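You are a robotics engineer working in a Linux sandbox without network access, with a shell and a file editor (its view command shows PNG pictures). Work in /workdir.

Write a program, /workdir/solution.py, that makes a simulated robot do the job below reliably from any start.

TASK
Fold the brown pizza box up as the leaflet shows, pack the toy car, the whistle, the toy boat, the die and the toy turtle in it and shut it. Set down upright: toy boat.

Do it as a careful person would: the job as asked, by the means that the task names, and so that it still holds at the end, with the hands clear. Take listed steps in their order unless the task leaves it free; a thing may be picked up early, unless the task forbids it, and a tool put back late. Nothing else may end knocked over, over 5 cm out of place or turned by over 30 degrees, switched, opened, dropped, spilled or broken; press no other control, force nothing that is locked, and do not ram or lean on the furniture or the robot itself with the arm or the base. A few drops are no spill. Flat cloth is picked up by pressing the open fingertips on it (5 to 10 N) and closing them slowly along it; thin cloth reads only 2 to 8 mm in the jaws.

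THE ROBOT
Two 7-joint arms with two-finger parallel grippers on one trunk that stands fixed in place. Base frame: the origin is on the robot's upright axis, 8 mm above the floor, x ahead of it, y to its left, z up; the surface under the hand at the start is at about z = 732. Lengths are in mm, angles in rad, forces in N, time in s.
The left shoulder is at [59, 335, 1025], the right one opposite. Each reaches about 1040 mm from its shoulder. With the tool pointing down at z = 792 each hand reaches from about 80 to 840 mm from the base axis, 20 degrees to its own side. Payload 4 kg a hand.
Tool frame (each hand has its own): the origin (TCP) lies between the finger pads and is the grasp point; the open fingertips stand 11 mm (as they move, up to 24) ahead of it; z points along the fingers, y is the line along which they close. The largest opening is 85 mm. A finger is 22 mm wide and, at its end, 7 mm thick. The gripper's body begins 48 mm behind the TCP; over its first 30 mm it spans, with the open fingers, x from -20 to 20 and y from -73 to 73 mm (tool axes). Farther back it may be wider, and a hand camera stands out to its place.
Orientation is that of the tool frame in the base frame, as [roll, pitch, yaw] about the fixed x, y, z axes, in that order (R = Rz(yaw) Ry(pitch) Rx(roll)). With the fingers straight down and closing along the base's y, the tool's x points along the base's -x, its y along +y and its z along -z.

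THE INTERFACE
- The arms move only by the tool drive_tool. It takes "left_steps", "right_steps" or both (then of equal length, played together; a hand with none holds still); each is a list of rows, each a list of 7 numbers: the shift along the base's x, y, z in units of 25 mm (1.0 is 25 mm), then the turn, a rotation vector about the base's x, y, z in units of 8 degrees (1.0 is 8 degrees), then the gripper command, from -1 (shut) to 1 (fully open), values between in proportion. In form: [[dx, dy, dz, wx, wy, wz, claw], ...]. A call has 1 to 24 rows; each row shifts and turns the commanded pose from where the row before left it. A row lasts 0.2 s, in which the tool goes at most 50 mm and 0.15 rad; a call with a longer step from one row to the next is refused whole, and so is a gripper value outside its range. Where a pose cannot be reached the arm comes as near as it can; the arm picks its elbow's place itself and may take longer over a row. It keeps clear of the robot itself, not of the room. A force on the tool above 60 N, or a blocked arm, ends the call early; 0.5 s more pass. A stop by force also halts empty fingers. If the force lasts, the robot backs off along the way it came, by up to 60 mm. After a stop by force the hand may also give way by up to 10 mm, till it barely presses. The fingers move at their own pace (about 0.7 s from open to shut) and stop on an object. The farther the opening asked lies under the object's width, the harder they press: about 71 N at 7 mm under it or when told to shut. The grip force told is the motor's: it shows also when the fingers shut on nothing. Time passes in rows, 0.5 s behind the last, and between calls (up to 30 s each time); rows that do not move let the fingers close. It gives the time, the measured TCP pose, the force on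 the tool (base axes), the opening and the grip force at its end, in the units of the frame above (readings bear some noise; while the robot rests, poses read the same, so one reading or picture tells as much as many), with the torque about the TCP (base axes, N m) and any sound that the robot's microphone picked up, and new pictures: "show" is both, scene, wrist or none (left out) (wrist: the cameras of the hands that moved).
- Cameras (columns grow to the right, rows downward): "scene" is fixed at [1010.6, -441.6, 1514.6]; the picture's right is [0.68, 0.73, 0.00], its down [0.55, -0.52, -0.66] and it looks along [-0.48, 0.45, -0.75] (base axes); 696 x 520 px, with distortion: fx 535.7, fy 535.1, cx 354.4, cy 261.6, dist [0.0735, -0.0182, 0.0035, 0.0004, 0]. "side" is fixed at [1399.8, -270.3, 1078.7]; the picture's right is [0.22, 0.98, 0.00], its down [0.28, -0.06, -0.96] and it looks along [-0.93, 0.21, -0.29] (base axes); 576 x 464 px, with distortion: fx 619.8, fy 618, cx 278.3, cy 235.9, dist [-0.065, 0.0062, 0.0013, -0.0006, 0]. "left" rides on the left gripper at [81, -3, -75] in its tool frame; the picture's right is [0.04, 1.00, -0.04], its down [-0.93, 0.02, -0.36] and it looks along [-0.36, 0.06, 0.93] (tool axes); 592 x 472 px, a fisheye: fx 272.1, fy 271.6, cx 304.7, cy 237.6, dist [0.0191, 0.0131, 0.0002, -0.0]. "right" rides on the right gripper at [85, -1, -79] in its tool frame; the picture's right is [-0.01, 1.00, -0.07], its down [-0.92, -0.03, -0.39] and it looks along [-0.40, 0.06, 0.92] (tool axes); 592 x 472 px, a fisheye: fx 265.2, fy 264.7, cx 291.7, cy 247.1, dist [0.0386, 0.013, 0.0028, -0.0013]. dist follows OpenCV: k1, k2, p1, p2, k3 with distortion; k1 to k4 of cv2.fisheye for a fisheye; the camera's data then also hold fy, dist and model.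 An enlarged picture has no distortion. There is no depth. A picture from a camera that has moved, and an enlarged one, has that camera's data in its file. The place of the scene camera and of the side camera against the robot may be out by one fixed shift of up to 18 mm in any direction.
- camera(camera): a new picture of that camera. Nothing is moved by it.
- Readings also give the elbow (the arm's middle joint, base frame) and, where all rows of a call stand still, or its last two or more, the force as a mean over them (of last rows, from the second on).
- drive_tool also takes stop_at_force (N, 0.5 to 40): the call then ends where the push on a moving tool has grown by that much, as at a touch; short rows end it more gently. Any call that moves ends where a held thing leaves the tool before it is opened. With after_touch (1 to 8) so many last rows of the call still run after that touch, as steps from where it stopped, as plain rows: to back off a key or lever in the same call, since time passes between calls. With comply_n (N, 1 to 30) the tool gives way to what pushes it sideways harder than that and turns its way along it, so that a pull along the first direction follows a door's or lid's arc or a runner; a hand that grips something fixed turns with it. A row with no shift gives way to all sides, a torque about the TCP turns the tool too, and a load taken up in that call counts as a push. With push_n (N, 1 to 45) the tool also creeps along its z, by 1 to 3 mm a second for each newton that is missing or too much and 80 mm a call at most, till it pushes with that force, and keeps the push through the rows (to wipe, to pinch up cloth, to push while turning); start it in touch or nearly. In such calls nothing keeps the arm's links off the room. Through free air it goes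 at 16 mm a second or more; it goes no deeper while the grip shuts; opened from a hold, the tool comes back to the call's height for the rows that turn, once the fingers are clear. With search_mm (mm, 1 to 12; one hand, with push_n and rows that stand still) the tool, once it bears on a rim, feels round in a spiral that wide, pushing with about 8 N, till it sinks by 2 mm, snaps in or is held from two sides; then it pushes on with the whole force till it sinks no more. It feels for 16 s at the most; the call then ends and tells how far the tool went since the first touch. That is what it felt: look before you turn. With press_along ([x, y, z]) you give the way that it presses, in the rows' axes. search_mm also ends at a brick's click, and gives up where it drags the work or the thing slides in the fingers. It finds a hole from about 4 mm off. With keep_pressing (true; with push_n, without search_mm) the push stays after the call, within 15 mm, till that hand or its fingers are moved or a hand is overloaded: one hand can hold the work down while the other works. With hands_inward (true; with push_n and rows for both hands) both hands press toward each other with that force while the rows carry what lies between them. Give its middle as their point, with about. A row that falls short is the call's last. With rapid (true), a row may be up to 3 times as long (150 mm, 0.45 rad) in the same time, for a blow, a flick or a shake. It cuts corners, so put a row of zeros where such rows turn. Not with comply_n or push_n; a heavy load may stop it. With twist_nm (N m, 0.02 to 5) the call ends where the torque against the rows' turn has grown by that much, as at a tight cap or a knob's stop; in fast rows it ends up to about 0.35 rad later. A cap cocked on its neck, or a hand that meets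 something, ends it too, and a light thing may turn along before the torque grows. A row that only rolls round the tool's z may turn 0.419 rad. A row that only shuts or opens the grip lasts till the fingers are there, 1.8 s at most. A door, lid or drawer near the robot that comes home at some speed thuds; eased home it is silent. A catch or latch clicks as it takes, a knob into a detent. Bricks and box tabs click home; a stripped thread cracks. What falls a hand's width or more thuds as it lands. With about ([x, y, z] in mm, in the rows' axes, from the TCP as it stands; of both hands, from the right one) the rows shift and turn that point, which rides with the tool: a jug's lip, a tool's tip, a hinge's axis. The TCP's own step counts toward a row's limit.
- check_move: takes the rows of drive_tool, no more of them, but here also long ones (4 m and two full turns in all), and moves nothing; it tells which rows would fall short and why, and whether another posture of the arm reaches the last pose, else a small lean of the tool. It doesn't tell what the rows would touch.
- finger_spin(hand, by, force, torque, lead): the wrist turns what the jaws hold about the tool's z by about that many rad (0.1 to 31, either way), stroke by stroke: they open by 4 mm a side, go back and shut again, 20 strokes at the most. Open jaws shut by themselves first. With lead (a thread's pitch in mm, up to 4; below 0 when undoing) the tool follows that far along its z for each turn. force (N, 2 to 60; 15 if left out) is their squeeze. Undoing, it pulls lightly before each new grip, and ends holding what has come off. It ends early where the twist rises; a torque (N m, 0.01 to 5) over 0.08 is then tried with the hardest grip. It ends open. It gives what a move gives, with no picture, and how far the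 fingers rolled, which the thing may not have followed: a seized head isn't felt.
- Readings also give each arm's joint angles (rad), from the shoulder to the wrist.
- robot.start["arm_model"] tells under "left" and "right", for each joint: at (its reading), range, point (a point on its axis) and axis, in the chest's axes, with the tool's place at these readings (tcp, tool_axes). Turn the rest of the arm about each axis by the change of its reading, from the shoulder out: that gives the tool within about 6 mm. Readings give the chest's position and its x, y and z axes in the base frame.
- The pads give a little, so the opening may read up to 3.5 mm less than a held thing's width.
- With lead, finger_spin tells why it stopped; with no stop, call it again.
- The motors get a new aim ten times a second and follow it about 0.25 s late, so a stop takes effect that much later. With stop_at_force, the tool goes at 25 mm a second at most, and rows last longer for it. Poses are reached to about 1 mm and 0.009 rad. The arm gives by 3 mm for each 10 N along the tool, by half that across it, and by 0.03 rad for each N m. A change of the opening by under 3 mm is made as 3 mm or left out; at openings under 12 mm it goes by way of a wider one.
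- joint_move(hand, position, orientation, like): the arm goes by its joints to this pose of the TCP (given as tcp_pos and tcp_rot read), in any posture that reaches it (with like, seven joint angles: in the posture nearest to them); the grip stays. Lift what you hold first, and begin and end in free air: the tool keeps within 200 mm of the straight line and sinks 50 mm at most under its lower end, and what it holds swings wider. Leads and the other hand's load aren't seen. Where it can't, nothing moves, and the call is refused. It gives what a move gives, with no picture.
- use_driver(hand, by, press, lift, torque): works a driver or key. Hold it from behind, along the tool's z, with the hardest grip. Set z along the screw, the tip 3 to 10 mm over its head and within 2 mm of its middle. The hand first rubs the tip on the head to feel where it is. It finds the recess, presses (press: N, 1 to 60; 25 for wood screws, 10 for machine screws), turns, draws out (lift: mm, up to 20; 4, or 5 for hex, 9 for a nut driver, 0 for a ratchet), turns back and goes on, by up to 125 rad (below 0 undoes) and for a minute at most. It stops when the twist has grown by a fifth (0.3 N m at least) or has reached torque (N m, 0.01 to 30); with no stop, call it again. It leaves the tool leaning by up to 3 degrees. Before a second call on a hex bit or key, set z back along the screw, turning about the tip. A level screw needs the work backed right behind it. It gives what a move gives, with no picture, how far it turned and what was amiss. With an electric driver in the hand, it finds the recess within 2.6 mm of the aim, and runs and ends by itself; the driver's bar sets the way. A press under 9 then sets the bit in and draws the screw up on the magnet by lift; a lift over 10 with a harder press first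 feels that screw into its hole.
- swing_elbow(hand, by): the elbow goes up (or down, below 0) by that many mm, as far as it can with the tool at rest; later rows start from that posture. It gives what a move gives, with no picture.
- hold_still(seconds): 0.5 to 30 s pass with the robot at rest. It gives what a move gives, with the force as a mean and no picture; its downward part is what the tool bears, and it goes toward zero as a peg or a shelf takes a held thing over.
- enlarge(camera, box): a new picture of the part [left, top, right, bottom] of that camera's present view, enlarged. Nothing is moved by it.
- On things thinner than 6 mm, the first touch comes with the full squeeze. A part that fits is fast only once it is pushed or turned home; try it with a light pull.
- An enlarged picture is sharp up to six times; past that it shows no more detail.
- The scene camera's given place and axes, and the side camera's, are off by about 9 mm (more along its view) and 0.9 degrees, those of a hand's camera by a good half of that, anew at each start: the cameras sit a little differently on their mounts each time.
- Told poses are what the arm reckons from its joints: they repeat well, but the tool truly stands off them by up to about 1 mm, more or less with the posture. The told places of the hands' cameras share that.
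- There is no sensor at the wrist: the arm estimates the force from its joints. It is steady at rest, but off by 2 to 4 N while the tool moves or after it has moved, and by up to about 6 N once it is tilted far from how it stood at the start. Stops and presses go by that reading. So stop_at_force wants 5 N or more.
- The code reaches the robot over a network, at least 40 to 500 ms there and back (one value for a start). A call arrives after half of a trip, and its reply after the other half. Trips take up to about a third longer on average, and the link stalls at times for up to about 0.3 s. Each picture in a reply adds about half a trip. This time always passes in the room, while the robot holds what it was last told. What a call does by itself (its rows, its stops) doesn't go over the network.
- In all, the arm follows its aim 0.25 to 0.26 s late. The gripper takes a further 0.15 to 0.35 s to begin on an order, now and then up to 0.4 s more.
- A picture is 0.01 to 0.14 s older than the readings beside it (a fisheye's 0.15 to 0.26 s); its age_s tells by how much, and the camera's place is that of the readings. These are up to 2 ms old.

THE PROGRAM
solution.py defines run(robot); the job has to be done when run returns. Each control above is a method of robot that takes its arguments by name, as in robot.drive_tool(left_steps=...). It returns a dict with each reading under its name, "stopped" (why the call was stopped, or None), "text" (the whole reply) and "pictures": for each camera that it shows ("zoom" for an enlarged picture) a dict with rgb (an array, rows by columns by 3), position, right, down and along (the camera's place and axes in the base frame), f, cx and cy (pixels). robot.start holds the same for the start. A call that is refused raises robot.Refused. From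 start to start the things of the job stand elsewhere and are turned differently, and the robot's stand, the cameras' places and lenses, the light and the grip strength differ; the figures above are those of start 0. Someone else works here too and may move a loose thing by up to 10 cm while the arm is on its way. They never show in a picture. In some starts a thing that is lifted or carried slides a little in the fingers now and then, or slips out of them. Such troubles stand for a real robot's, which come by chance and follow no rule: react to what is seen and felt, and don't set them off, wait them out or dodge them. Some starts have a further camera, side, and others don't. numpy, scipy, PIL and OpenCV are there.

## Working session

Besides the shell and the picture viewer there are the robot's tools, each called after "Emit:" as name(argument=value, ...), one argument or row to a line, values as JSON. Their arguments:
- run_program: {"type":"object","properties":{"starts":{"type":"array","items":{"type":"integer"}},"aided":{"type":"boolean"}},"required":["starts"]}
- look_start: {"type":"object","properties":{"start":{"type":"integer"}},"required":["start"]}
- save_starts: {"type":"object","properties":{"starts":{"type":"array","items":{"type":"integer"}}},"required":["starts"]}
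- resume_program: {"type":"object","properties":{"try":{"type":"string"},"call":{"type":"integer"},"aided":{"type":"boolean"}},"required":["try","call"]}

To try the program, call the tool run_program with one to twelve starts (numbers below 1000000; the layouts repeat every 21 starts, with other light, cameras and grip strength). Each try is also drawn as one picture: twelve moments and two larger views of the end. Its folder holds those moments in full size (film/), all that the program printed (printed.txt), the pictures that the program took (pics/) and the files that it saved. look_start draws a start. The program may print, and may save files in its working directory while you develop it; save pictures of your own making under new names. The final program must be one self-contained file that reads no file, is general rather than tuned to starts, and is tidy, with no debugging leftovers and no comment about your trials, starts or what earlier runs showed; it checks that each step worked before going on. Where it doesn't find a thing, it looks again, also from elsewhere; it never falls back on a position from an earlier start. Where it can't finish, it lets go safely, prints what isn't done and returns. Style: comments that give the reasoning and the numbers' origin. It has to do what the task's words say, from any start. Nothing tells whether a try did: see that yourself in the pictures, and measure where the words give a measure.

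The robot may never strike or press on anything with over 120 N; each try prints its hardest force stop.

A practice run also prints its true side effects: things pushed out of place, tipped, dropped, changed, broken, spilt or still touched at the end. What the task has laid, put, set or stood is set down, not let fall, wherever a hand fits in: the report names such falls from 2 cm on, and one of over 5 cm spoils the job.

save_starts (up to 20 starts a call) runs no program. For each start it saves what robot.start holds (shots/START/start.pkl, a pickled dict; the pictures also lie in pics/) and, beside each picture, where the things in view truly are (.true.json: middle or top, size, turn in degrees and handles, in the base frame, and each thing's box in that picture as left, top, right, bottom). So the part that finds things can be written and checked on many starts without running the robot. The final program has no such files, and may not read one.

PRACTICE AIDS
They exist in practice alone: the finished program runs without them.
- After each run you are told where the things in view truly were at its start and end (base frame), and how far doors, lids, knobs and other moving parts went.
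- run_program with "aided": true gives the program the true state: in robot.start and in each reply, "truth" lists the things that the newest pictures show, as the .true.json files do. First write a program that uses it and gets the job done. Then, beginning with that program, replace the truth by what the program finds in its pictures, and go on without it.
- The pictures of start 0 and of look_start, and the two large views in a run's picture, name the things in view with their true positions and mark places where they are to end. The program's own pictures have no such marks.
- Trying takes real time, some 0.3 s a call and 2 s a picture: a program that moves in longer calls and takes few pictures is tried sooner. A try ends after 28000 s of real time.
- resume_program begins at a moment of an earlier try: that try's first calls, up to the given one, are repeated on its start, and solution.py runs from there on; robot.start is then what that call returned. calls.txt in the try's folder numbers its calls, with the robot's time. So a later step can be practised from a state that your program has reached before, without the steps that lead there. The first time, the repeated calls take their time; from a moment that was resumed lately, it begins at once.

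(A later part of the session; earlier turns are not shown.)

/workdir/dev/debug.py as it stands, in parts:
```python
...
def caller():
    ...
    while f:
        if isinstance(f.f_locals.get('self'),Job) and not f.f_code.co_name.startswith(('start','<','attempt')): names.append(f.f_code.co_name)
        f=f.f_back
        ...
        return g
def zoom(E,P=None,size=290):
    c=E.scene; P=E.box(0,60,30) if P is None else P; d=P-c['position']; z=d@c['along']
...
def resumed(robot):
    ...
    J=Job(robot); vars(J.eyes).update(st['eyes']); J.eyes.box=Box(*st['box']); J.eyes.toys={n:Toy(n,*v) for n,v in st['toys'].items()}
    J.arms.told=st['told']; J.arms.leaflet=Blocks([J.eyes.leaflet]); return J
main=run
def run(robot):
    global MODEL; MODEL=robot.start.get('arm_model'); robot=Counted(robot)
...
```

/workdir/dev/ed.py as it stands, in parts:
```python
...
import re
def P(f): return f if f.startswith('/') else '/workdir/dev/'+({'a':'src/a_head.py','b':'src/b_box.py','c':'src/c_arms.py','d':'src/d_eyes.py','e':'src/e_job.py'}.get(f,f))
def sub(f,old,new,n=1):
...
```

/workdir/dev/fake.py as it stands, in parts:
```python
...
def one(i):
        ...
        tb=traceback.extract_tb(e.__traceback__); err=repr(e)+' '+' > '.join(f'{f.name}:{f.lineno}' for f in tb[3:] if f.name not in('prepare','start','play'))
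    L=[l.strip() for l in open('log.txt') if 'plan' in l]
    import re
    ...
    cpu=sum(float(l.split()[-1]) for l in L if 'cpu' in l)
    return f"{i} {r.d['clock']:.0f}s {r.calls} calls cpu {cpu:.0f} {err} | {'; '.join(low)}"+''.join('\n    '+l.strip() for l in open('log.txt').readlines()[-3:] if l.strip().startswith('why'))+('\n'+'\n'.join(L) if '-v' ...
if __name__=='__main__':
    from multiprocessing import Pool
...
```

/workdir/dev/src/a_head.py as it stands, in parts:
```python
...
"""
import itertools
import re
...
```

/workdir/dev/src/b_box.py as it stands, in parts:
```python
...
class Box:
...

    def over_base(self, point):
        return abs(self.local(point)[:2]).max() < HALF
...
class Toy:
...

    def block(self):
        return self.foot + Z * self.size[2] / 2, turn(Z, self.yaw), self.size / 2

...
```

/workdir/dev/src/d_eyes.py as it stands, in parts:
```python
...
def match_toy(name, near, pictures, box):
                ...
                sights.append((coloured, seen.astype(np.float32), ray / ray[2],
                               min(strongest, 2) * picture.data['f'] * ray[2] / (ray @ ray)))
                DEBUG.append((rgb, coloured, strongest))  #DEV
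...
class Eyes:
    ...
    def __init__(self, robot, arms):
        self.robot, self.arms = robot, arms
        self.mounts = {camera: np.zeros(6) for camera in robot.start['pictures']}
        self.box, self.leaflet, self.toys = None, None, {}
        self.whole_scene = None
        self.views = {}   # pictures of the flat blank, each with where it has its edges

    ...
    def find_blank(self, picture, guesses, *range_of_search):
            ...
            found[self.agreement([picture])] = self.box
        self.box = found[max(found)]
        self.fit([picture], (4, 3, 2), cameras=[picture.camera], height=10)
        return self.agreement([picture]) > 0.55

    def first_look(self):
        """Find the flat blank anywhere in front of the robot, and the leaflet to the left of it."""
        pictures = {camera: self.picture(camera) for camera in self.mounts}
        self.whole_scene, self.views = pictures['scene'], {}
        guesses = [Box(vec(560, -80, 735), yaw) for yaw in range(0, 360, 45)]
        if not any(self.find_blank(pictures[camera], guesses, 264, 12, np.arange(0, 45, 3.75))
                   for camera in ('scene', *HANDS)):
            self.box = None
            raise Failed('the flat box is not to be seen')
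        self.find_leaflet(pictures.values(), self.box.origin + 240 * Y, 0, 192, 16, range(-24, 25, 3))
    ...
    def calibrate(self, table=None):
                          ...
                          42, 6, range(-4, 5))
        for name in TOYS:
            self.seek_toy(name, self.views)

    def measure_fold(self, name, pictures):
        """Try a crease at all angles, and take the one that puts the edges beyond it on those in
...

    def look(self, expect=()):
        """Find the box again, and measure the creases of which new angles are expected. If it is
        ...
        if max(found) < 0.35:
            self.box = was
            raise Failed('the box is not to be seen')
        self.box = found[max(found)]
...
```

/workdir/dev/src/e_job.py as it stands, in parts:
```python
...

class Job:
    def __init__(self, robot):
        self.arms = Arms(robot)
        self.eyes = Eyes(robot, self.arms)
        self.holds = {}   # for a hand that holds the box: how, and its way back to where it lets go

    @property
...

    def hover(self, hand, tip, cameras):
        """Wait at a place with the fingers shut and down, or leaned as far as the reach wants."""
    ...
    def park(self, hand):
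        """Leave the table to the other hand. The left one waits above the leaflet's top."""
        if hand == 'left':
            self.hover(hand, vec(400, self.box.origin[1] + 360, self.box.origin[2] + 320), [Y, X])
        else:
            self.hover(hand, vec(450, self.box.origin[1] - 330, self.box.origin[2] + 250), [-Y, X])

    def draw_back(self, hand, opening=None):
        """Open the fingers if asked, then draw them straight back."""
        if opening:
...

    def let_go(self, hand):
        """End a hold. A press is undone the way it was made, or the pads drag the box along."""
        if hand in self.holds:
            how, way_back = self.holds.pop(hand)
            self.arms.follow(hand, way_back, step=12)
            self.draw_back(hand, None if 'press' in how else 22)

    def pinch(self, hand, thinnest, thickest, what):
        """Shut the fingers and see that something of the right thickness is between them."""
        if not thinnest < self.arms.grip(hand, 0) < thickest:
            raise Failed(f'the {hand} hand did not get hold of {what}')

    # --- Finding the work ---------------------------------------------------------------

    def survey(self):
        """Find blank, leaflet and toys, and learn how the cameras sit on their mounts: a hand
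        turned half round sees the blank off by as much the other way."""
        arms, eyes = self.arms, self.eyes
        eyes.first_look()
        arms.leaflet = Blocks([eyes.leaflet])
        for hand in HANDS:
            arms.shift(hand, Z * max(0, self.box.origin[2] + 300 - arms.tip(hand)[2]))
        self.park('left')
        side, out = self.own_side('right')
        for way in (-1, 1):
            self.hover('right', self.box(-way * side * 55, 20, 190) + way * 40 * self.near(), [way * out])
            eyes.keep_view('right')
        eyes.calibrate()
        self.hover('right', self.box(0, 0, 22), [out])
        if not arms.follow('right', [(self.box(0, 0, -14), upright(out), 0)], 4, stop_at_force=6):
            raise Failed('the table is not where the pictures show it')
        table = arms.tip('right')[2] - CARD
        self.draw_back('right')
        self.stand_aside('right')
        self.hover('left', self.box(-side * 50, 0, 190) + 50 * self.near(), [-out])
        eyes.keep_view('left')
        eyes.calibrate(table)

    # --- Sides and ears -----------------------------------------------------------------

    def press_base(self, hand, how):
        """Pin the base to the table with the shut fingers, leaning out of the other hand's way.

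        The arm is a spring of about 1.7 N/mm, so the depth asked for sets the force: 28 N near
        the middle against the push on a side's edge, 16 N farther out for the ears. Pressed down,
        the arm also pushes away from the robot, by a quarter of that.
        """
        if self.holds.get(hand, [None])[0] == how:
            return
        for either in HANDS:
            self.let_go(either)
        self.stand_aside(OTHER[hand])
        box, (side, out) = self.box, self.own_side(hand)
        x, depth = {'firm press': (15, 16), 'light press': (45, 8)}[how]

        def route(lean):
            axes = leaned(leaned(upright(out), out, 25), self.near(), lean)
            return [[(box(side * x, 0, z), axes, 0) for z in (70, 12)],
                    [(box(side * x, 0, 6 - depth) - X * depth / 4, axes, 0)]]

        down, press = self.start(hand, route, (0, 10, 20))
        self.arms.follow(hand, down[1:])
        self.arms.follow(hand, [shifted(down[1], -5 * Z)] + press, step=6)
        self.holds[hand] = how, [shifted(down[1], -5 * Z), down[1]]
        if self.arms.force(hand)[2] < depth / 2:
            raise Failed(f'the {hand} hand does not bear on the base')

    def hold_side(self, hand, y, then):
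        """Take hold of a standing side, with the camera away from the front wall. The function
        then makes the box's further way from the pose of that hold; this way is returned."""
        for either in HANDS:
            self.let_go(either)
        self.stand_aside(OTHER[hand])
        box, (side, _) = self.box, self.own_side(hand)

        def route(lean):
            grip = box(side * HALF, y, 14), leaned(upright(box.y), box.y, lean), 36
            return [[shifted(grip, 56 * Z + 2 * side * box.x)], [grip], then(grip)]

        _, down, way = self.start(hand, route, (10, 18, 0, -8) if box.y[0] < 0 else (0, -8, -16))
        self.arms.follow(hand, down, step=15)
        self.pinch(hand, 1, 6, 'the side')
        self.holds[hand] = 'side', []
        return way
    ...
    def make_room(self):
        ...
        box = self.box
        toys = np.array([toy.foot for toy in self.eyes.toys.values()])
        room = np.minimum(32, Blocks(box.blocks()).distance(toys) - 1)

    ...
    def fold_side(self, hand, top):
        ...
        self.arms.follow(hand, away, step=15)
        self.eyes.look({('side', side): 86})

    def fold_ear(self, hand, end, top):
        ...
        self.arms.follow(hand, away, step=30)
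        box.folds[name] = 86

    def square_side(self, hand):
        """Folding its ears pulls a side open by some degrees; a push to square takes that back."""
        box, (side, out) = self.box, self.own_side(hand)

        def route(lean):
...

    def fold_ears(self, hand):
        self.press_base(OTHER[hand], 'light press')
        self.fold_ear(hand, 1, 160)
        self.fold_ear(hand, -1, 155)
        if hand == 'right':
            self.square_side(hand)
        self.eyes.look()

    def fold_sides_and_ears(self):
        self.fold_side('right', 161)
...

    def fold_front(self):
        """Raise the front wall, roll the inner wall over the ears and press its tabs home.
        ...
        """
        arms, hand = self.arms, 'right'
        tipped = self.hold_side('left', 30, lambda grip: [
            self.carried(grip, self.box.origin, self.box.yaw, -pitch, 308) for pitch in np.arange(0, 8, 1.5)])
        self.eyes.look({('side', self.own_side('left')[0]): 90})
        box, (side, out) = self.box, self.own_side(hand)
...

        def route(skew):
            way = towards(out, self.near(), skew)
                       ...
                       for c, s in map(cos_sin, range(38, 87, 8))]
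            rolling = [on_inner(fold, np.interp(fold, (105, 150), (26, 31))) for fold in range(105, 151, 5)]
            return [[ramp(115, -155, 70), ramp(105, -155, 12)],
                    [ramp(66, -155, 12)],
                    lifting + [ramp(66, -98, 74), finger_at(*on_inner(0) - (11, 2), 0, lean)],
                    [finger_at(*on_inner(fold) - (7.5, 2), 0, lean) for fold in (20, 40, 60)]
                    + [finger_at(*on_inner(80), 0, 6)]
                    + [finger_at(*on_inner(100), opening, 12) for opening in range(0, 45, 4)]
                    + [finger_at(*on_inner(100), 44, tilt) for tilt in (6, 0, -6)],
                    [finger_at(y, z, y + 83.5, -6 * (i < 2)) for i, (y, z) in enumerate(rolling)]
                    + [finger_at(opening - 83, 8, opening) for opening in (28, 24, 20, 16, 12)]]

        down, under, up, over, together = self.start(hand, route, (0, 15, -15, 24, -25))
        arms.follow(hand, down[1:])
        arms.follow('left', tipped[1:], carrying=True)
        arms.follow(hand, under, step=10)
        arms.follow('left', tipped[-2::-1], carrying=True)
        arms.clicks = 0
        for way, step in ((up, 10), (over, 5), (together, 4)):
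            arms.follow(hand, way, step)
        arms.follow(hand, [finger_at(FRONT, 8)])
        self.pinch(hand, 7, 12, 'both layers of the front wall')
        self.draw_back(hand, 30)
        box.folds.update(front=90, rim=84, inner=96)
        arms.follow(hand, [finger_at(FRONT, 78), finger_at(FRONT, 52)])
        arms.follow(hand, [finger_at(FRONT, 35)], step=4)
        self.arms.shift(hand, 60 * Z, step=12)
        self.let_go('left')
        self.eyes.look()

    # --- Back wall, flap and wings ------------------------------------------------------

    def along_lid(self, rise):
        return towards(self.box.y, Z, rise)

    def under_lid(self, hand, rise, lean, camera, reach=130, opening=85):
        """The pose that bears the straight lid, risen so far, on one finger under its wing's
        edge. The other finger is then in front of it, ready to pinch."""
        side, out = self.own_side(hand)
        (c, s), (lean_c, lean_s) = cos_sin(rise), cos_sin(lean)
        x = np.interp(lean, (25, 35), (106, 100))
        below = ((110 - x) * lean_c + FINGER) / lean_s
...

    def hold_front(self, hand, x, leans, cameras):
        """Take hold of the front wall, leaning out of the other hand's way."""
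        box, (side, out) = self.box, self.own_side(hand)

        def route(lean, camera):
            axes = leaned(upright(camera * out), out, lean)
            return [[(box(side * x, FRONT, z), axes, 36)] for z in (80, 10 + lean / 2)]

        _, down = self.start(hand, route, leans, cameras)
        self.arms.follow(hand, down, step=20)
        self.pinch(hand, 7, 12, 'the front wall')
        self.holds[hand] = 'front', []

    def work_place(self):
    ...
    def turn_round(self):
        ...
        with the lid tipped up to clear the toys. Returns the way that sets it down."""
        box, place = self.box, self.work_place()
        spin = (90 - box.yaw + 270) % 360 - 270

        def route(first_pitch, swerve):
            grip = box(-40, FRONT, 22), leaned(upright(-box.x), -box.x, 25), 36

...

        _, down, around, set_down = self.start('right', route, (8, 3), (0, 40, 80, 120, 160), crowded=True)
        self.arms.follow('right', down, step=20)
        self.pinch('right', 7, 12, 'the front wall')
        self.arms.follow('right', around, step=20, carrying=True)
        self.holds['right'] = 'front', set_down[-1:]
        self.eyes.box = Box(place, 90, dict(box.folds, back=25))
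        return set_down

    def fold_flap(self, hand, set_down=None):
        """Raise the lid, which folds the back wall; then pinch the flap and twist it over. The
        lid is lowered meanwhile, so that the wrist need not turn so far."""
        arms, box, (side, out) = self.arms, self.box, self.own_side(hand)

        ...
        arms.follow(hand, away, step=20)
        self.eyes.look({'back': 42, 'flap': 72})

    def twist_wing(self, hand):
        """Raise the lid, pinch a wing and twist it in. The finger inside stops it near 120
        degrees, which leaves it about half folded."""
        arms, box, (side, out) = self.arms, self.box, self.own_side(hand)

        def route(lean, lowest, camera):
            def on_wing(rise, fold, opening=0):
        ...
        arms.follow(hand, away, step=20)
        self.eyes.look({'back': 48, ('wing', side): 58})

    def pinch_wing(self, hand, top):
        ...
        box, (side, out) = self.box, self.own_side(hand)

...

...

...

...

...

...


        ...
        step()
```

View /workdir/v/m1.png

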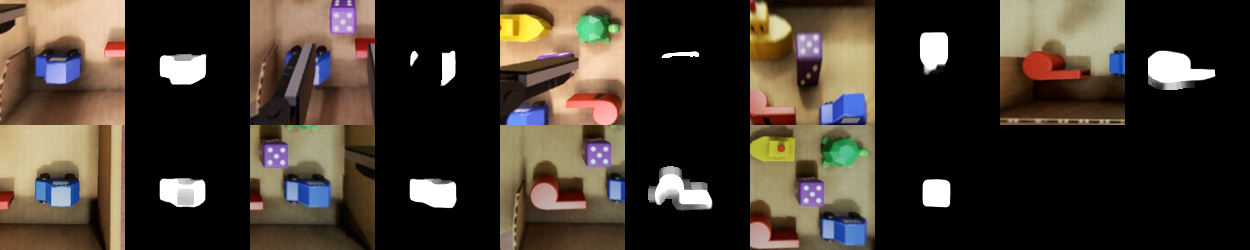

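```bash
cd /workdir && grep -h -B1 -A1 "heard" runs/03[345]*/log.txt | cut -c1-200; cat runs/034_start0/printed.txt | head -20; tail -22 runs/035_start12/log.txt | cut -c1-220
```

```text
  [128] fold_front r [-44.3 -77.7  51.9] err [-0.3  0.3 -0.1] F [-1.  -0.4  0.8] oF [-1. -2.  1.] g 0.0 box[554, -70, 739] 99 t0 fr=89 ri=77 in=101 s+=90 fe+=90 be+=89 s-=88 fe-=90
   ! heard: click, click
  [129] fold_front r [-44.  -79.4  45.4] err [-0.  -1.4 10.4] F [-1.1  5.4 15.9] oF [-1. -4.  0.] g 0.0 box[555, -70, 739] 99 t0 fr=89 ri=81 in=98 s+=90 fe+=90 be+=89 s-=88 fe-=90
--
  [123] fold_front r [ 44.3 -79.3  52.2] err [ 0.3 -1.3  0.2] F [ 0.6 -1.7  0. ] oF [ 1. -0. -0.] g 0.0 box[592, -125, 734] -79 t0 fr=90 ri=77 in=102 s+=88 fe+=90 s-=90 fe-=90 be-=87
   ! heard: click, click
  [124] fold_front r [ 44.1 -77.   45.1] err [ 0.1  1.  10.1] F [-0.5 -4.8 19.3] oF [ 1.  0. -1.] g 0.0 box[592, -125, 734] -79 t0 fr=91 ri=83 in=96 s+=89 fe+=91 s-=90 fe-=90 be-=87
--
  [130] fold_front r [ 43.7 -78.5  52.2] err [-0.3 -0.5  0.2] F [-0.2  0.8  0.4] oF [-1. -1.  2.] g 0.0 box[616, -131, 732] -104 t0 fr=90 ri=75 in=104 s+=88 fe+=90 s-=90 fe-=90 be-=90
   ! heard: click, click
  [131] fold_front r [ 42.8 -76.3  44.9] err [-1.2  1.7  9.9] F [ 2.2 -2.3 17.1] oF [-2. -1. -0.] g 0.0 box[616, -131, 732] -104 t0 fr=91 ri=82 in=97 s+=89 fe+=91 s-=90 fe-=90 be-=90
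  [173] fold_front r [-43.7 -66.9  31.1] err [0.3 0.7 5.8] F [1.4 2.8 8.1] oF [-0.  1.  0.] g 33.7 box[590, -150, 744] 122 t0 fr=88 ri=38 in=97 s+=90 fe+=89 be+=91 s-=83 fe-=89
  [174] fold_front r [-43.8 -67.5  28.9] err [0.2 0.7 5.9] F [2.9 3.6 8.6] oF [-1.  1.  0.] g 32.0 box[590, -150, 744] 122 t0 fr=88 ri=39 in=103 s+=90 fe+=89 be+=91 s-=84 fe-=89
   ! stopped in row 1 (right hand): the held thing left the tool; the commanded pose is now the measured one
  [175] fold_front r [-44.  -69.   29.9] err [ 0.   0.  -0.1] F [-1.1 -0.1  3.2] oF [0. 1. 1.] g 28.4 box[590, -150, 744] 122 t0 fr=88 ri=37 in=104 s+=90 fe+=89 be+=91 s-=84 fe-=89
  [176] fold_front r [-44.1 -68.7  18.6] err [-0.1  1.1 -0. ] F [0.4 1.8 3.9] oF [1. 1. 1.] g 28.1 box[590, -150, 744] 122 t0 fr=89 ri=37 in=110 s+=90 fe+=90 be+=91 s-=85 fe-=89
  [177] fold_front r [-44.  -69.   16.8] err [-0.   1.7  0.2] F [1.1 1.9 5.4] oF [1. 1. 1.] g 25.2 box[590, -149, 744] 122 t0 fr=89 ri=38 in=113 s+=90 fe+=90 be+=91 s-=85 fe-=89
  [178] fold_front r [-43.8 -68.6   5.9] err [ 0.2  0.4 -2.1] F [-1.1  2.2  1.1] oF [ 1. -0.  0.] g 28.4 box[591, -149, 744] 123 t0 fr=89 ri=35 in=114 s+=90 fe+=90 be+=91 s-=85 fe-=89
  [179] fold_front r [-43.9 -70.7   5.8] err [ 0.1  0.3 -2.2] F [0.9 1.3 2. ] oF [ 1. -1.  2.] g 24.0 box[591, -149, 744] 123 t0 fr=90 ri=34 in=122 s+=90 fe+=90 be+=91 s-=86 fe-=90
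  [180] fold_front r [-44.1 -73.1   5.8] err [-0.1 -0.1 -2.2] F [-1.4  0.6  1.5] oF [ 0. -0.  1.] g 15.1 box[590, -150, 744] 123 t0 fr=91 ri=44 in=126 s+=90 fe+=90 be+=91 s-=86 fe-=90
   ! stopped in row 1 (right hand): the held thing left the tool; the commanded pose is now the measured one
  [181] fold_front r [-43.8 -74.1   6.2] err [-0.  0.  0.] F [0.9 3.9 2.4] oF [ 1. -1. -0.] g 16.3 box[591, -149, 744] 123 t0 fr=90 ri=47 in=121 s+=90 fe+=90 be+=91 s-=87 fe-=90
  [182] fold_front r [-44.1 -76.6   7.6] err [-0.1  0.4 -0.4] F [-1.1  0.5 -0.3] oF [ 1. -3.  1.] g 12.8 box[591, -148, 745] 123 t1 fr=91 ri=50 in=124 s+=90 fe+=90 be+=91 s-=87 fe-=90
  [183] fold_front r [-43.8 -78.    7.4] err [ 0.2  0.  -0.6] F [-0.1  4.1 -0.1] oF [-0. -2.  2.] g 9.2 box[591, -149, 745] 123 t1 fr=91 ri=56 in=123 s+=90 fe+=90 be+=91 s-=87 fe-=90
  [184] pinch<fold_front r [-43.8 -78.    7.5] err [ 0.2 -0.  -0.5] F [-0.2  3.7 -0.1] oF [-0. -2.  1.] g 9.2 box[591, -149, 745] 123 t1 fr=91 ri=57 in=122 s+=90 fe+=90 be+=91 s-=87 fe-=90
  [185] pinch<fold_front r [-43.8 -78.    7.4] err [ 0.2 -0.  -0.6] F [-0.3  3.6  0. ] oF [-0. -2.  2.] g 9.2 box[591, -149, 745] 123 t1 fr=91 ri=58 in=122 s+=90 fe+=90 be+=91 s-=87 fe-=90
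  [186] draw_back<fold_front r [-43.9 -77.6   8.7] err [0.1 0.4 0.7] F [-0.2  2.9 -0.4] oF [-0. -3.  1.] g 29.9 box[592, -148, 744] 123 t0 fr=89 ri=47 in=113 s+=90 fe+=90 be+=91 s-=87 fe-=89
  [187] draw_back<fold_front r [-43.9 -77.5   8.5] err [0.1 0.5 0.5] F [-0.7  2.8 -0.2] oF [-0. -3.  1.] g 29.9 box[591, -148, 744] 123 t0 fr=89 ri=47 in=114 s+=90 fe+=90 be+=91 s-=87 fe-=89
  [188] draw_back<fold_front r [-53.  -78.6  77.8] err [-0.4 -0.6  0.4] F [ 0.3 -0.2 -1.3] oF [0. 0. 0.] g 29.9 box[590, -149, 744] 122 t0 fr=52 ri=30 in=72 s+=90 fe+=87 be+=91 s-=86 fe-=84
  [189] fold_front r [-44.4 -77.6  78. ] err [-0.4  0.4 -0. ] F [-0.3  0.4 -0.5] oF [-0. -0. -0.] g 0.0 box[591, -149, 744] 122 t0 fr=52 ri=30 in=72 s+=90 fe+=87 be+=91 s-=86 fe-=84
  [190] fold_front r [-43.6 -78.1  52.7] err [ 0.4 -0.1  0.7] F [ 1.2 -1.3  0. ] oF [ 0. -0. -0.] g 0.0 box[590, -149, 744] 122 t0 fr=50 ri=33 in=80 s+=90 fe+=87 be+=91 s-=86 fe-=84
  [191] fold_front r [-44.4 -79.6  47.2] err [-0.4 -1.6 12.2] F [ 1.8  4.  16.2] oF [-1. -1. -0.] g 0.0 box[591, -149, 744] 122 t0 fr=48 ri=34 in=87 s+=90 fe+=86 be+=91 s-=86 fe-=83
  [192] fold_front r [-44.1 -77.9  95.4] err [-0.1  0.1  0.4] F [-1.6 -0.6 -0.3] oF [ 0. -0.  0.] g 0.0 box[591, -149, 744] 123 t0 fr=51 ri=30 in=72 s+=90 fe+=87 be+=91 s-=86 fe-=84
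```

```bash
cd /workdir/dev && cp -r src /tmp/src_before_retry && cat > /tmp/e1.py <<'EOF'
import sys; sys.path.insert(0,'/workdir/dev')
from ed import *
# ---- eyes
sub('d',"""        self.box = found[max(found)]
        for name in expect:
""","""        self.move_box(was, found[max(found)])
        for name in expect:
""")
sub('d',"""    def look(self, expect""","""    def move_box(self, was, box):
        \"\"\"Take the box to stand at a new place, with the toys that were in it.\"\"\"
        self.box = box
        for name, toy in self.toys.items():
            if was.over_base(toy.foot):
                self.toys[name] = Toy(name, box(*was.local(toy.foot)), toy.yaw + box.yaw - was.yaw)

    def look(self, expect""")
sub('d',"* ray[2] / (ray @ ray)))","* ray[2] ** 2 / np.linalg.norm(ray) ** 3))")
sub('d',"self.whole_scene, self.views = pictures['scene'], {}","self.whole_scene, self.views, self.toys = pictures['scene'], {}, {}")
sub('d',"""        pictures = {camera: self.picture(camera) for camera in self.mounts}
""","""        self.mounts = {camera: np.zeros(6) for camera in self.robot.start['pictures']}
        pictures = {camera: self.picture(camera) for camera in self.mounts}
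""")
sub('d',"""        self.mounts = {camera: np.zeros(6) for camera in robot.start['pictures']}
        self.box, self.leaflet, self.toys = None, None, {}
        self.whole_scene = None
""","""        self.box, self.toys, self.mounts, self.whole_scene = None, {}, {}, None
        self.leaflet, self.leaflet_foot, self.leaflet_yaw = None, None, None
""")
open(P('d'),'a').write('''
    def funnel(self):
        """Where the boat's red funnel is, from its foot: the place that is red from all sides."""
        boat = self.toys['toy boat']
        places = np.vstack([grid(boat.foot + z * Z, 26, 2) for z in range(4, 31, 2)])
        views = [picture.from_above(places, self.box) for picture in self.pictures(boat.foot, 130)]
        red = sum(seen * (np.minimum(purity(rgb, 'whistle'), 5) - 3) for rgb, seen in views)
        aboard = Blocks([boat.block()]).distance(places.reshape(-1, 3)) < 4
        return places.reshape(-1, 3)[aboard][np.argsort(red.ravel()[aboard])[-12:]].mean(axis=0) - boat.foot
''')
# ---- job basics
sub('e',"""        self.holds = {}   # for a hand that holds the box: how, and its way back to where it lets go
""","""        self.holds = {}   # for a hand that holds something: how, and the pose in which it took hold
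        self.troubles, self.again = (Failed, robot.Refused), False
""")
sub('e',"""    def hover(self""","""    def approach(self, go, *how, **more):
        \"\"\"Go to a box that no hand holds, and go anew if it has been moved meanwhile.\"\"\"
        for _ in range(4):
            was, legs = self.box, go(*how, **more)
            self.eyes.look()
            if was.shift_to(self.box) < 5:
                return legs
        raise Failed('the box does not stay where it is')

    def hover(self""")
sub('b','''    def over_base(''','''    def shift_to(self, other):
        """How far the walls have to move, at most, to stand like the other box's."""
        return np.linalg.norm(other.origin - self.origin) + HALF * np.linalg.norm(other.x - self.x)

    def over_base(''')
func('e','let_go','''
    def let_go(self, hand):
        """End a hold. A press is undone the way it was made, or the pads drag the box along. What
        has been lifted is first set down, as level and as low as it was taken."""
        if hand not in self.holds:
            return
        (how, taken), (tip, axes, opening) = self.holds.pop(hand), self.arms.pose(hand)
        if 'press' in how:
            self.arms.follow(hand, [taken, shifted(taken, 5 * Z)], step=12)
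            return self.draw_back(hand)
        if tip[2] > taken[0][2] + 3:
            level = turn(Z, tilt_and_yaw(axes)[1] - tilt_and_yaw(taken[1])[1]) @ taken[1]
            self.arms.follow(hand, [(vec(*tip[:2], taken[0][2]), level, opening)], 5, carrying=True, stop_at_force=12)
        self.draw_back(hand, self.arms.opening(hand) + 16)
''')
sub('e',"""    # --- Finding the work""","""    def clear_hands(self):
        \"\"\"Get both hands out of whatever they were at, the one that holds the box last.\"\"\"
        arms = self.arms
        if not arms.leaflet:
            return
        for hand in sorted(HANDS, key=lambda either: either in self.holds):
            if hand in self.holds:
                self.let_go(hand)
            elif self.things().distance(arms.tip(hand)[None])[0] < 45:
                pinching = arms.opening(hand) > arms.pose(hand)[2] + 1
                self.draw_back(hand, min(85, arms.opening(hand) + 16) if pinching else None)
        for hand in sorted(HANDS, key=lambda either: -arms.tip(either)[2]):
            self.park(hand)

    def repeat(self, done, step, *how):
        \"\"\"Do a step till it is seen to be done. After a miss the hands get out of the way, which
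        also gives a second look from elsewhere before the step is tried again.\"\"\"
        for self.again in (False, True, True, True):
            try:
                if self.again:
                    self.clear_hands()
                    if done():
                        return
                step(*how)
                if done():
                    return
                raise Failed('it did not come out right')
            except self.troubles as trouble:
                why = str(trouble)
                log('RETRY', step.__name__, how, why, trace(trouble))  #DEV
        raise Failed(why)

    def fold(self, name, usual, least, step, *how):
        \"\"\"Repeat a step till a crease, left alone, rests at the least angle or more.\"\"\"
        def done():
            self.eyes.look({name: usual})
            return self.box.folds[name] >= least

        self.repeat(done, step, *how)

    # --- Finding the work""")
func('e','survey','''
    def survey(self):
        """Find blank, leaflet and toys, and learn how the cameras sit on their mounts: a hand
        turned half round sees the blank off by as much the other way."""
        arms, eyes = self.arms, self.eyes
        if self.again and not arms.leaflet:
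            arms.shift('right', vec(0, -60, 40))
        eyes.first_look()
        arms.leaflet = Blocks([eyes.leaflet])
        for hand in HANDS:
            arms.shift(hand, Z * max(0, self.box.origin[2] + 320 - arms.tip(hand)[2]))
        self.park('left')
        eyes.keep_view('scene')
        side, out = self.own_side('right')
        for way in (-1, 1):
            self.hover('right', self.box(-way * side * 55, 20, 190) + way * 40 * self.near(), [way * out])
            eyes.keep_view('right')
        eyes.calibrate()
        self.hover('right', self.box(0, 0, 26), [out])
        if not arms.shift('right', -44 * Z, 4, stop_at_force=6):
            raise Failed('the table is not where the pictures show it')
        table = arms.tip('right')[2] - CARD
        self.draw_back('right')
        self.stand_aside('right')
        arms.leaflet = Blocks([eyes.leaflet])
        self.hover('left', self.box(-side * 50, 0, 190) + 50 * self.near(), [-out])
        eyes.keep_view('left')
        eyes.calibrate(table)
        arms.leaflet = Blocks([eyes.leaflet])

    def find_toys(self, names):
        """Look for toys; for those that do not show, also from above the box and beyond its ends."""
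        missing = self.eyes.find_toys(names)
        for x in (0, 150, -150) if missing else ():
            self.park('left')
            self.hover('right', self.box.origin + (x, 45, 230), [-Y, X])
            missing = self.eyes.find_toys(missing)
            if not missing:
                break
        if missing:
            self.eyes.toys.pop(missing[0], None)
            raise Failed(f'the {missing[0]} is not to be seen')

    def find_work(self):
        self.repeat(lambda: self.eyes.calibrated, self.survey)
        if len(self.eyes.toys) < len(TOYS):
            self.find_toys([name for name in TOYS if name not in self.eyes.toys])
''')
sub('d',"""        for name in TOYS:
            self.seek_toy(name, self.views)
""","""        for name in TOYS:
            self.seek_toy(name, self.views)
        self.calibrated = table is not None
""")
sub('d',"""        self.views = {}   #""","""        self.calibrated = False
        self.views = {}   #""")
sub('d',"""            self.box = None
            raise Failed('the flat box""","""            self.box = was
            raise Failed('the flat box""")
sub('d',"        guesses = [Box(vec(560","        was, guesses = self.box, [Box(vec(560")
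# ---- press / hold
sub('e',"""        box, (side, out) = self.box, self.own_side(hand)
        x, depth = {'firm press': (15, 16), 'light press': (45, 8)}[how]

        def route(lean):
""","""        x, depth = {'firm press': (15, 16), 'light press': (45, 8)}[how]

        def route(lean):
            box, (side, out) = self.box, self.own_side(hand)
""")
sub('e',"""        down, press = self.start(hand, route, (0, 10, 20))
        self.arms.follow(hand, down[1:])
        self.arms.follow(hand, [shifted(down[1], -5 * Z)] + press, step=6)
        self.holds[hand] = how, [shifted(down[1], -5 * Z), down[1]]
""","""        down, press = self.approach(self.start, hand, route, (0, 10, 20))
        self.arms.follow(hand, down[1:])
        self.holds[hand] = how, shifted(down[1], -5 * Z)
        self.arms.follow(hand, [shifted(down[1], -5 * Z)] + press, step=6)
""")
sub('e',"""        box, (side, _) = self.box, self.own_side(hand)

        def route(lean):
            grip""","""
        def route(lean):
            box, (side, _) = self.box, self.own_side(hand)
            grip""")
sub('e',"""        _, down, way = self.start(hand, route, (10, 18, 0, -8) if box.y[0] < 0 else (0, -8, -16))
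""","""        leans = (10, 18, 0, -8) if self.box.y[0] < 0 else (0, -8, -16)
        _, down, way = self.approach(self.start, hand, route, leans)
""")
sub('e',"self.holds[hand] = 'side', []","self.holds[hand] = 'side', down[0]")
sub('e',"""        if hand == 'left':
            self.eyes.find_toys()
            self.make_room()
        self.press_base(OTHER[hand], 'firm press')
        self.eyes.look()
        box, (side, out), gap = self.box, self.own_side(hand), 40
""","""        self.eyes.find_toys(TOYS)
        if hand == 'left':
            self.make_room()
        self.press_base(OTHER[hand], 'firm press')
        box, (side, out), gap = self.box, self.own_side(hand), 40
        top += 6 * (box.folds['side', side] > 60)   # it has sprung back too far once
""")
sub('e',"""            raise Failed(f'the {hand} hand does not bear on the base')
""","""            raise Failed(f'the {hand} hand does not bear on the base')
        was = self.box
        self.eyes.look()
        if was.shift_to(self.box) > 20:
            raise Failed('the box has moved')
""")
sub('e',"""        self.eyes.look({('side', side): 86})
""","")
sub('e',"""        box, (side, out) = self.box, self.own_side(hand)
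        name = ('back ear' if end > 0 else 'front ear'), side
""","""        self.press_base(OTHER[hand], 'light press')
        box, (side, out) = self.box, self.own_side(hand)
        name = ('back ear' if end > 0 else 'front ear'), side
        top += 6 * (box.folds[name] > 60)
""")
sub('e',"        box.folds[name] = 86\n","")
sub('e',"""takes that back.\"\"\"
""","""takes that back.\"\"\"
        self.press_base(OTHER[hand], 'light press')
""")
func('e','fold_ears','')
func('e','fold_sides_and_ears','''
    def fold_sides(self):
        for hand, top in (('right', 161), ('left', 157)):
            self.fold(('side', self.own_side(hand)[0]), 85, 78, self.fold_side, hand, top)

    def fold_ears(self):
        """A back ear under some 80 degrees would prop the back wall open."""
        for hand in HANDS:
            side, _ = self.own_side(hand)
            self.box.folds['side', side] -= 5
            self.fold(('back ear', side), 89, 80, self.fold_ear, hand, 1, 160)
            self.fold(('front ear', side), 83, 72, self.fold_ear, hand, -1, 155)
        self.fold(('side', side), 86, 80, self.square_side, 'right')
''')
# ---- front
sub('e',"    def fold_front(self):","    def roll_front(self):")
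sub('e',"""        arms, hand = self.arms, 'right'
        tipped = self.hold_side(""","""        arms, hand = self.arms, 'right'
        if self.again:
            self.square_side(hand)
        tipped = self.hold_side(""")
s=open(P('e')).read()
a=s.index("        def route(skew):"); b=s.index("    # --- Back wall, flap")
s=s[:a]+'''        rolling = [on_inner(fold, np.interp(fold, (105, 150), (26, 31))) for fold in range(105, 151, 5)]
        together = ([finger_at(y, z, y + 83.5, -6 * (i < 2)) for i, (y, z) in enumerate(rolling)]
                    + [finger_at(opening - 83, 8, opening) for opening in (28, 24, 20, 16, 12)])

        def from_flat(skew):
            way = towards(out, self.near(), skew)
            lean = 6 * (skew > 20 and self.near() @ box.y > 0)

            def ramp(x, y, z):
                return box(side * x, y, z) - self.near() * 20 * cos_sin(skew)[1], leaned(upright(way), way, 45), 0

            lifting = [ramp(66, -HALF - 9 - 75 * c, max(12, 72 * s - 25.5))
                       for c, s in map(cos_sin, range(38, 87, 8))]
            return [[ramp(115, -155, 70), ramp(105, -155, 12)],
                    [ramp(66, -155, 12)],
                    lifting + [ramp(66, -98, 74), finger_at(*on_inner(0) - (11, 2), 0, lean)],
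                    [finger_at(*on_inner(fold) - (7.5, 2), 0, lean) for fold in (20, 40, 60)]
                    + [finger_at(*on_inner(80), 0, 6)]
                    + [finger_at(*on_inner(100), opening, 12) for opening in range(0, 45, 4)]
                    + [finger_at(*on_inner(100), 44, tilt) for tilt in (6, 0, -6)],
                    together]

        def from_half_rolled():
            """A wall that has sprung back is pushed upright by the outer finger."""
            return [[finger_at(-35, z, 85, -12) for z in (95, 42)],
                    [finger_at(opening - 84, 49, opening, -12) for opening in range(84, 35, -8)], together]

        if box.folds['inner']:
            down, over, _ = self.start(hand, from_half_rolled)
            arms.follow(hand, down[1:], step=15)
        else:
            down, under, up, over, _ = self.start(hand, from_flat, (0, 15, -15, 24, -25))
            arms.follow(hand, down[1:])
            arms.follow('left', tipped[1:], carrying=True)
            arms.follow(hand, under, step=10)
            arms.follow('left', tipped[-2::-1], carrying=True)
            arms.follow(hand, up, step=10)
            self.eyes.look({'front': 88})
            if self.box.folds['front'] < 60:
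                raise Failed('the front wall has not come up')
        arms.clicks = 0
        self.box.folds.update(rim=30, inner=72)
        arms.follow(hand, over, step=5)
        arms.follow(hand, together, step=4)
        arms.follow(hand, [finger_at(FRONT, 8)])
        self.pinch(hand, 7, 12, 'both layers of the front wall')
        self.draw_back(hand, 30)
        arms.follow(hand, [finger_at(FRONT, 78), finger_at(FRONT, 52)])
        for depth in (10, 16, 22):   # 17 to 37 N on the wall's top
            if arms.clicks < 2:
                arms.follow(hand, [finger_at(FRONT, 45 - depth)], step=4)
        arms.follow(hand, [finger_at(FRONT, 95)], step=12)
        self.let_go('left')

    def front_stands(self):
        """Tabs that have not clicked home let the wall spring back to half its angles."""
        if self.arms.clicks < 2:
            self.eyes.look({'front': 50})
            if self.box.folds['front'] < 84 or not self.again:
                return False
        folds = self.box.folds
        self.box.folds = folds | LOCKED
        self.eyes.look({'front': 90})
        stands = self.box.folds['front'] > 75
        self.box.folds = folds | LOCKED if stands else folds
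        return stands

    def fold_front(self):
        self.repeat(self.front_stands, self.roll_front)

'''+s[b:]
open(P('e'),'w').write(s)
sub('e',"""

class Job:""","""
# The creases' angles once the front wall is locked.
LOCKED = {'front': 90, 'rim': 83, 'inner': 97} | dict.fromkeys(
    itertools.product(('side', 'front ear', 'back ear'), (1, -1)), 89.5)


class Job:""")
# ---- lid
sub('e','''    def hold_front(self, hand, x, leans, cameras):
        """Take hold of the front wall, leaning out of the other hand's way."""
        box, (side, out) = self.box, self.own_side(hand)

        def route(lean, camera):
''','''    def hold_front(self, hand, x=50, leans=(25, 15, 35)):
        """Take over the hold on the front wall, leaning out of the other hand's way."""
        def route(lean, camera):
            box, (side, out) = self.box, self.own_side(hand)
''')
sub('e','''        _, down = self.start(hand, route, leans, cameras)
        self.arms.follow(hand, down, step=20)
        self.pinch(hand, 7, 12, 'the front wall')
        self.holds[hand] = 'front', []
''','''        if hand not in self.holds:
            _, down = self.approach(self.start, hand, route, leans, (1, -1), crowded=True)
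            self.arms.follow(hand, down, step=20)
            self.pinch(hand, 7, 12, 'the front wall')
            self.holds[hand] = 'front', down[0]
        self.let_go(OTHER[hand])
''')
sub('e','''        toys = np.array([toy.foot for toy in self.eyes.toys.values()])
        best = 590''','''        toys = np.reshape([toy.foot for toy in self.eyes.toys.values() if not box.over_base(toy.foot)], (-1, 3))
        best = 590''')
sub('e','''        box, place = self.box, self.work_place()
        spin = (90 - box.yaw + 270) % 360 - 270

        def route(first_pitch, swerve):
''','''        self.park('left')
        if self.place is None:
            self.eyes.find_toys(TOYS)
            self.place = Box(self.work_place(), 90)
        place = self.place.origin

        def route(first_pitch, swerve):
            box = self.box
            spin = (90 - box.yaw + 270) % 360 - 270
''')
sub('e',"""        self.troubles, self.again""","""        self.place = None   # where the box stands for the work on its lid
        self.troubles, self.again""")
sub('e','''        _, down, around, set_down = self.start('right', route, (8, 3), (0, 40, 80, 120, 160), crowded=True)
        self.arms.follow('right', down, step=20)
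        self.pinch('right', 7, 12, 'the front wall')
        self.arms.follow('right', around, step=20, carrying=True)
        self.holds['right'] = 'front', set_down[-1:]
        self.eyes.box = Box(place, 90, dict(box.folds, back=25))
        return set_down

    def fold_flap(self, hand, set_down=None):
        """Raise the lid, which folds the back wall; then pinch the flap and twist it over. The
        lid is lowered meanwhile, so that the wrist need not turn so far."""
''','''        _, down, around, set_down = self.approach(
            self.start, 'right', route, (8, 3), (0, 40, 80, 120, 160), crowded=True)
        self.arms.follow('right', down, step=20)
        self.pinch('right', 7, 12, 'the front wall')
        self.holds['right'] = 'front', down[0]
        self.arms.follow('right', around, step=20, carrying=True)
        self.eyes.move_box(self.box, Box(place, 90, self.box.folds))
        return set_down

    def bring_back(self):
        """Stand the box at the work place again, if it has been moved off it."""
        if self.box.shift_to(self.place) > 35:
            self.clear_hands()
            self.arms.follow('right', self.turn_round(), carrying=True)
            self.let_go('right')

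    def fold_flap(self, hand):
        """Raise the lid, which folds the back wall; then pinch the flap and twist it over. The
        lid is lowered meanwhile, so that the wrist need not turn so far. A lid that is still flat
        is laid on the finger, as the box is set down from its turn."""
        set_down = None
        if self.box.folds['back'] < 33:
            set_down = self.turn_round()
            self.box.folds['back'] = 25
        else:
            self.bring_back()
            self.hold_front(OTHER[hand], 40)
''')
sub('e',"        self.eyes.look({'back': 42, 'flap': 72})\n","        box.folds['back'] = 38\n")
sub('e',"        self.eyes.look({'back': 48, ('wing', side): 58})\n","")
sub('e',"        self.eyes.look({('wing', side): 88})\n","")
sub('e','''leaves it about half folded."""
''','''leaves it about half folded."""
        self.bring_back()
        self.hold_front(OTHER[hand])
''')
sub('e','''when the lid shuts."""
        box, (side, out) = self.box, self.own_side(hand)
''','''when the lid shuts."""
        self.bring_back()
        self.hold_front(OTHER[hand])
        box, (side, out) = self.box, self.own_side(hand)
        top = 173 if box.folds['wing', side] > 70 else 167
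''')
sub('e',"def pinch_wing(self, hand, top)","def pinch_wing(self, hand)")
func('e','fold_lid','''
    def fold_lid(self):
        self.fold('flap', 68, 54, self.fold_flap, 'left')
        for hand in HANDS:
            wing = 'wing', self.own_side(hand)[0]
            self.fold(wing, 58, 44, self.twist_wing, hand)
            self.fold(wing, 90, 82, self.pinch_wing, hand)
        self.let_go('left')
''')
# ---- toys
sub('e',"if other is not toy]","if other.name != toy.name]")
func('e','pack_toy','''
    def take_toy(self, name):
        """Pick a toy up, with a last look from right above it. Gives the hand, and the toy as it stood."""
        arms = self.arms
        self.find_toys([name])
        for _ in range(3):
            toy = self.eyes.toys[name]
            hand = min(HANDS[::-1], key=lambda either: next(self.grasps(either, toy), [np.inf])[0])
            self.park(OTHER[hand])
            log('   plan grasp', name[-4:], hand, next(self.grasps(hand, toy), [np.inf])[0], 'score 20 cpu 0')  #DEV
            routes = (legs for _, legs in self.grasps(hand, toy))
            _, down, up = arms.prepare(hand, routes, self.things(name), touching=False)
            if self.eyes.find_toys([name]):
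                raise Failed(f'the {name} is gone')
            if toy.shift_to(self.eyes.toys[name]) < 5:
                break
        arms.follow(hand, down, step=15)
        self.pinch(hand, 8, 58, 'the ' + name)
        del self.eyes.toys[name]
        self.holds[hand] = name, (arms.tip(hand), arms.pose(hand)[1], arms.opening(hand))
        arms.follow(hand, up, step=20, carrying=True)
        return hand, toy

    def pack_toy(self, name):
        self.bring_back()
        arms, (hand, toy) = self.arms, self.take_toy(name)
        grip = self.holds[hand][1]
        _, low, there, away = self.approach(lambda: arms.prepare(
            hand, self.settings(hand, toy, grip, grip[2]), self.things(), touching=False, carrying=True))
        if arms.opening(hand) < 4:
            raise Failed(f'the {name} has slipped out')
        arms.follow(hand, low, step=20, carrying=True)
        arms.follow(hand, there, step=4, carrying=True)
        del self.holds[hand]
        arms.grip(hand, away[0][2])
        arms.follow(hand, away[1:], step=20)
        about = there[0][1] @ grip[1].T
        self.eyes.toys[name] = Toy(name, there[0][0] - about @ (grip[0] - toy.foot),
                                   toy.yaw + np.degrees(np.arctan2(about[1, 0], about[0, 0])))

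    def packed(self, name):
        """Whether a toy is seen in the box, clear of where wings and flap go in, and the boat
        upright: its funnel is 24 mm up, and half that when it lies on its side."""
        self.eyes.look()
        self.find_toys([name])
        toy = self.eyes.toys[name]
        reach = abs(self.box.local(toy.foot)[:2] - (0, 7)) + toy.half_extent(self.box.yaw)
        log('   packed', name, reach, self.eyes.funnel() if name == 'toy boat' else '')  #DEV
        return (reach < (74, 72)).all() and (name != 'toy boat' or self.eyes.funnel()[2] > 18)
''')
sub('e','''
        def half_extent(thing, spin=0):
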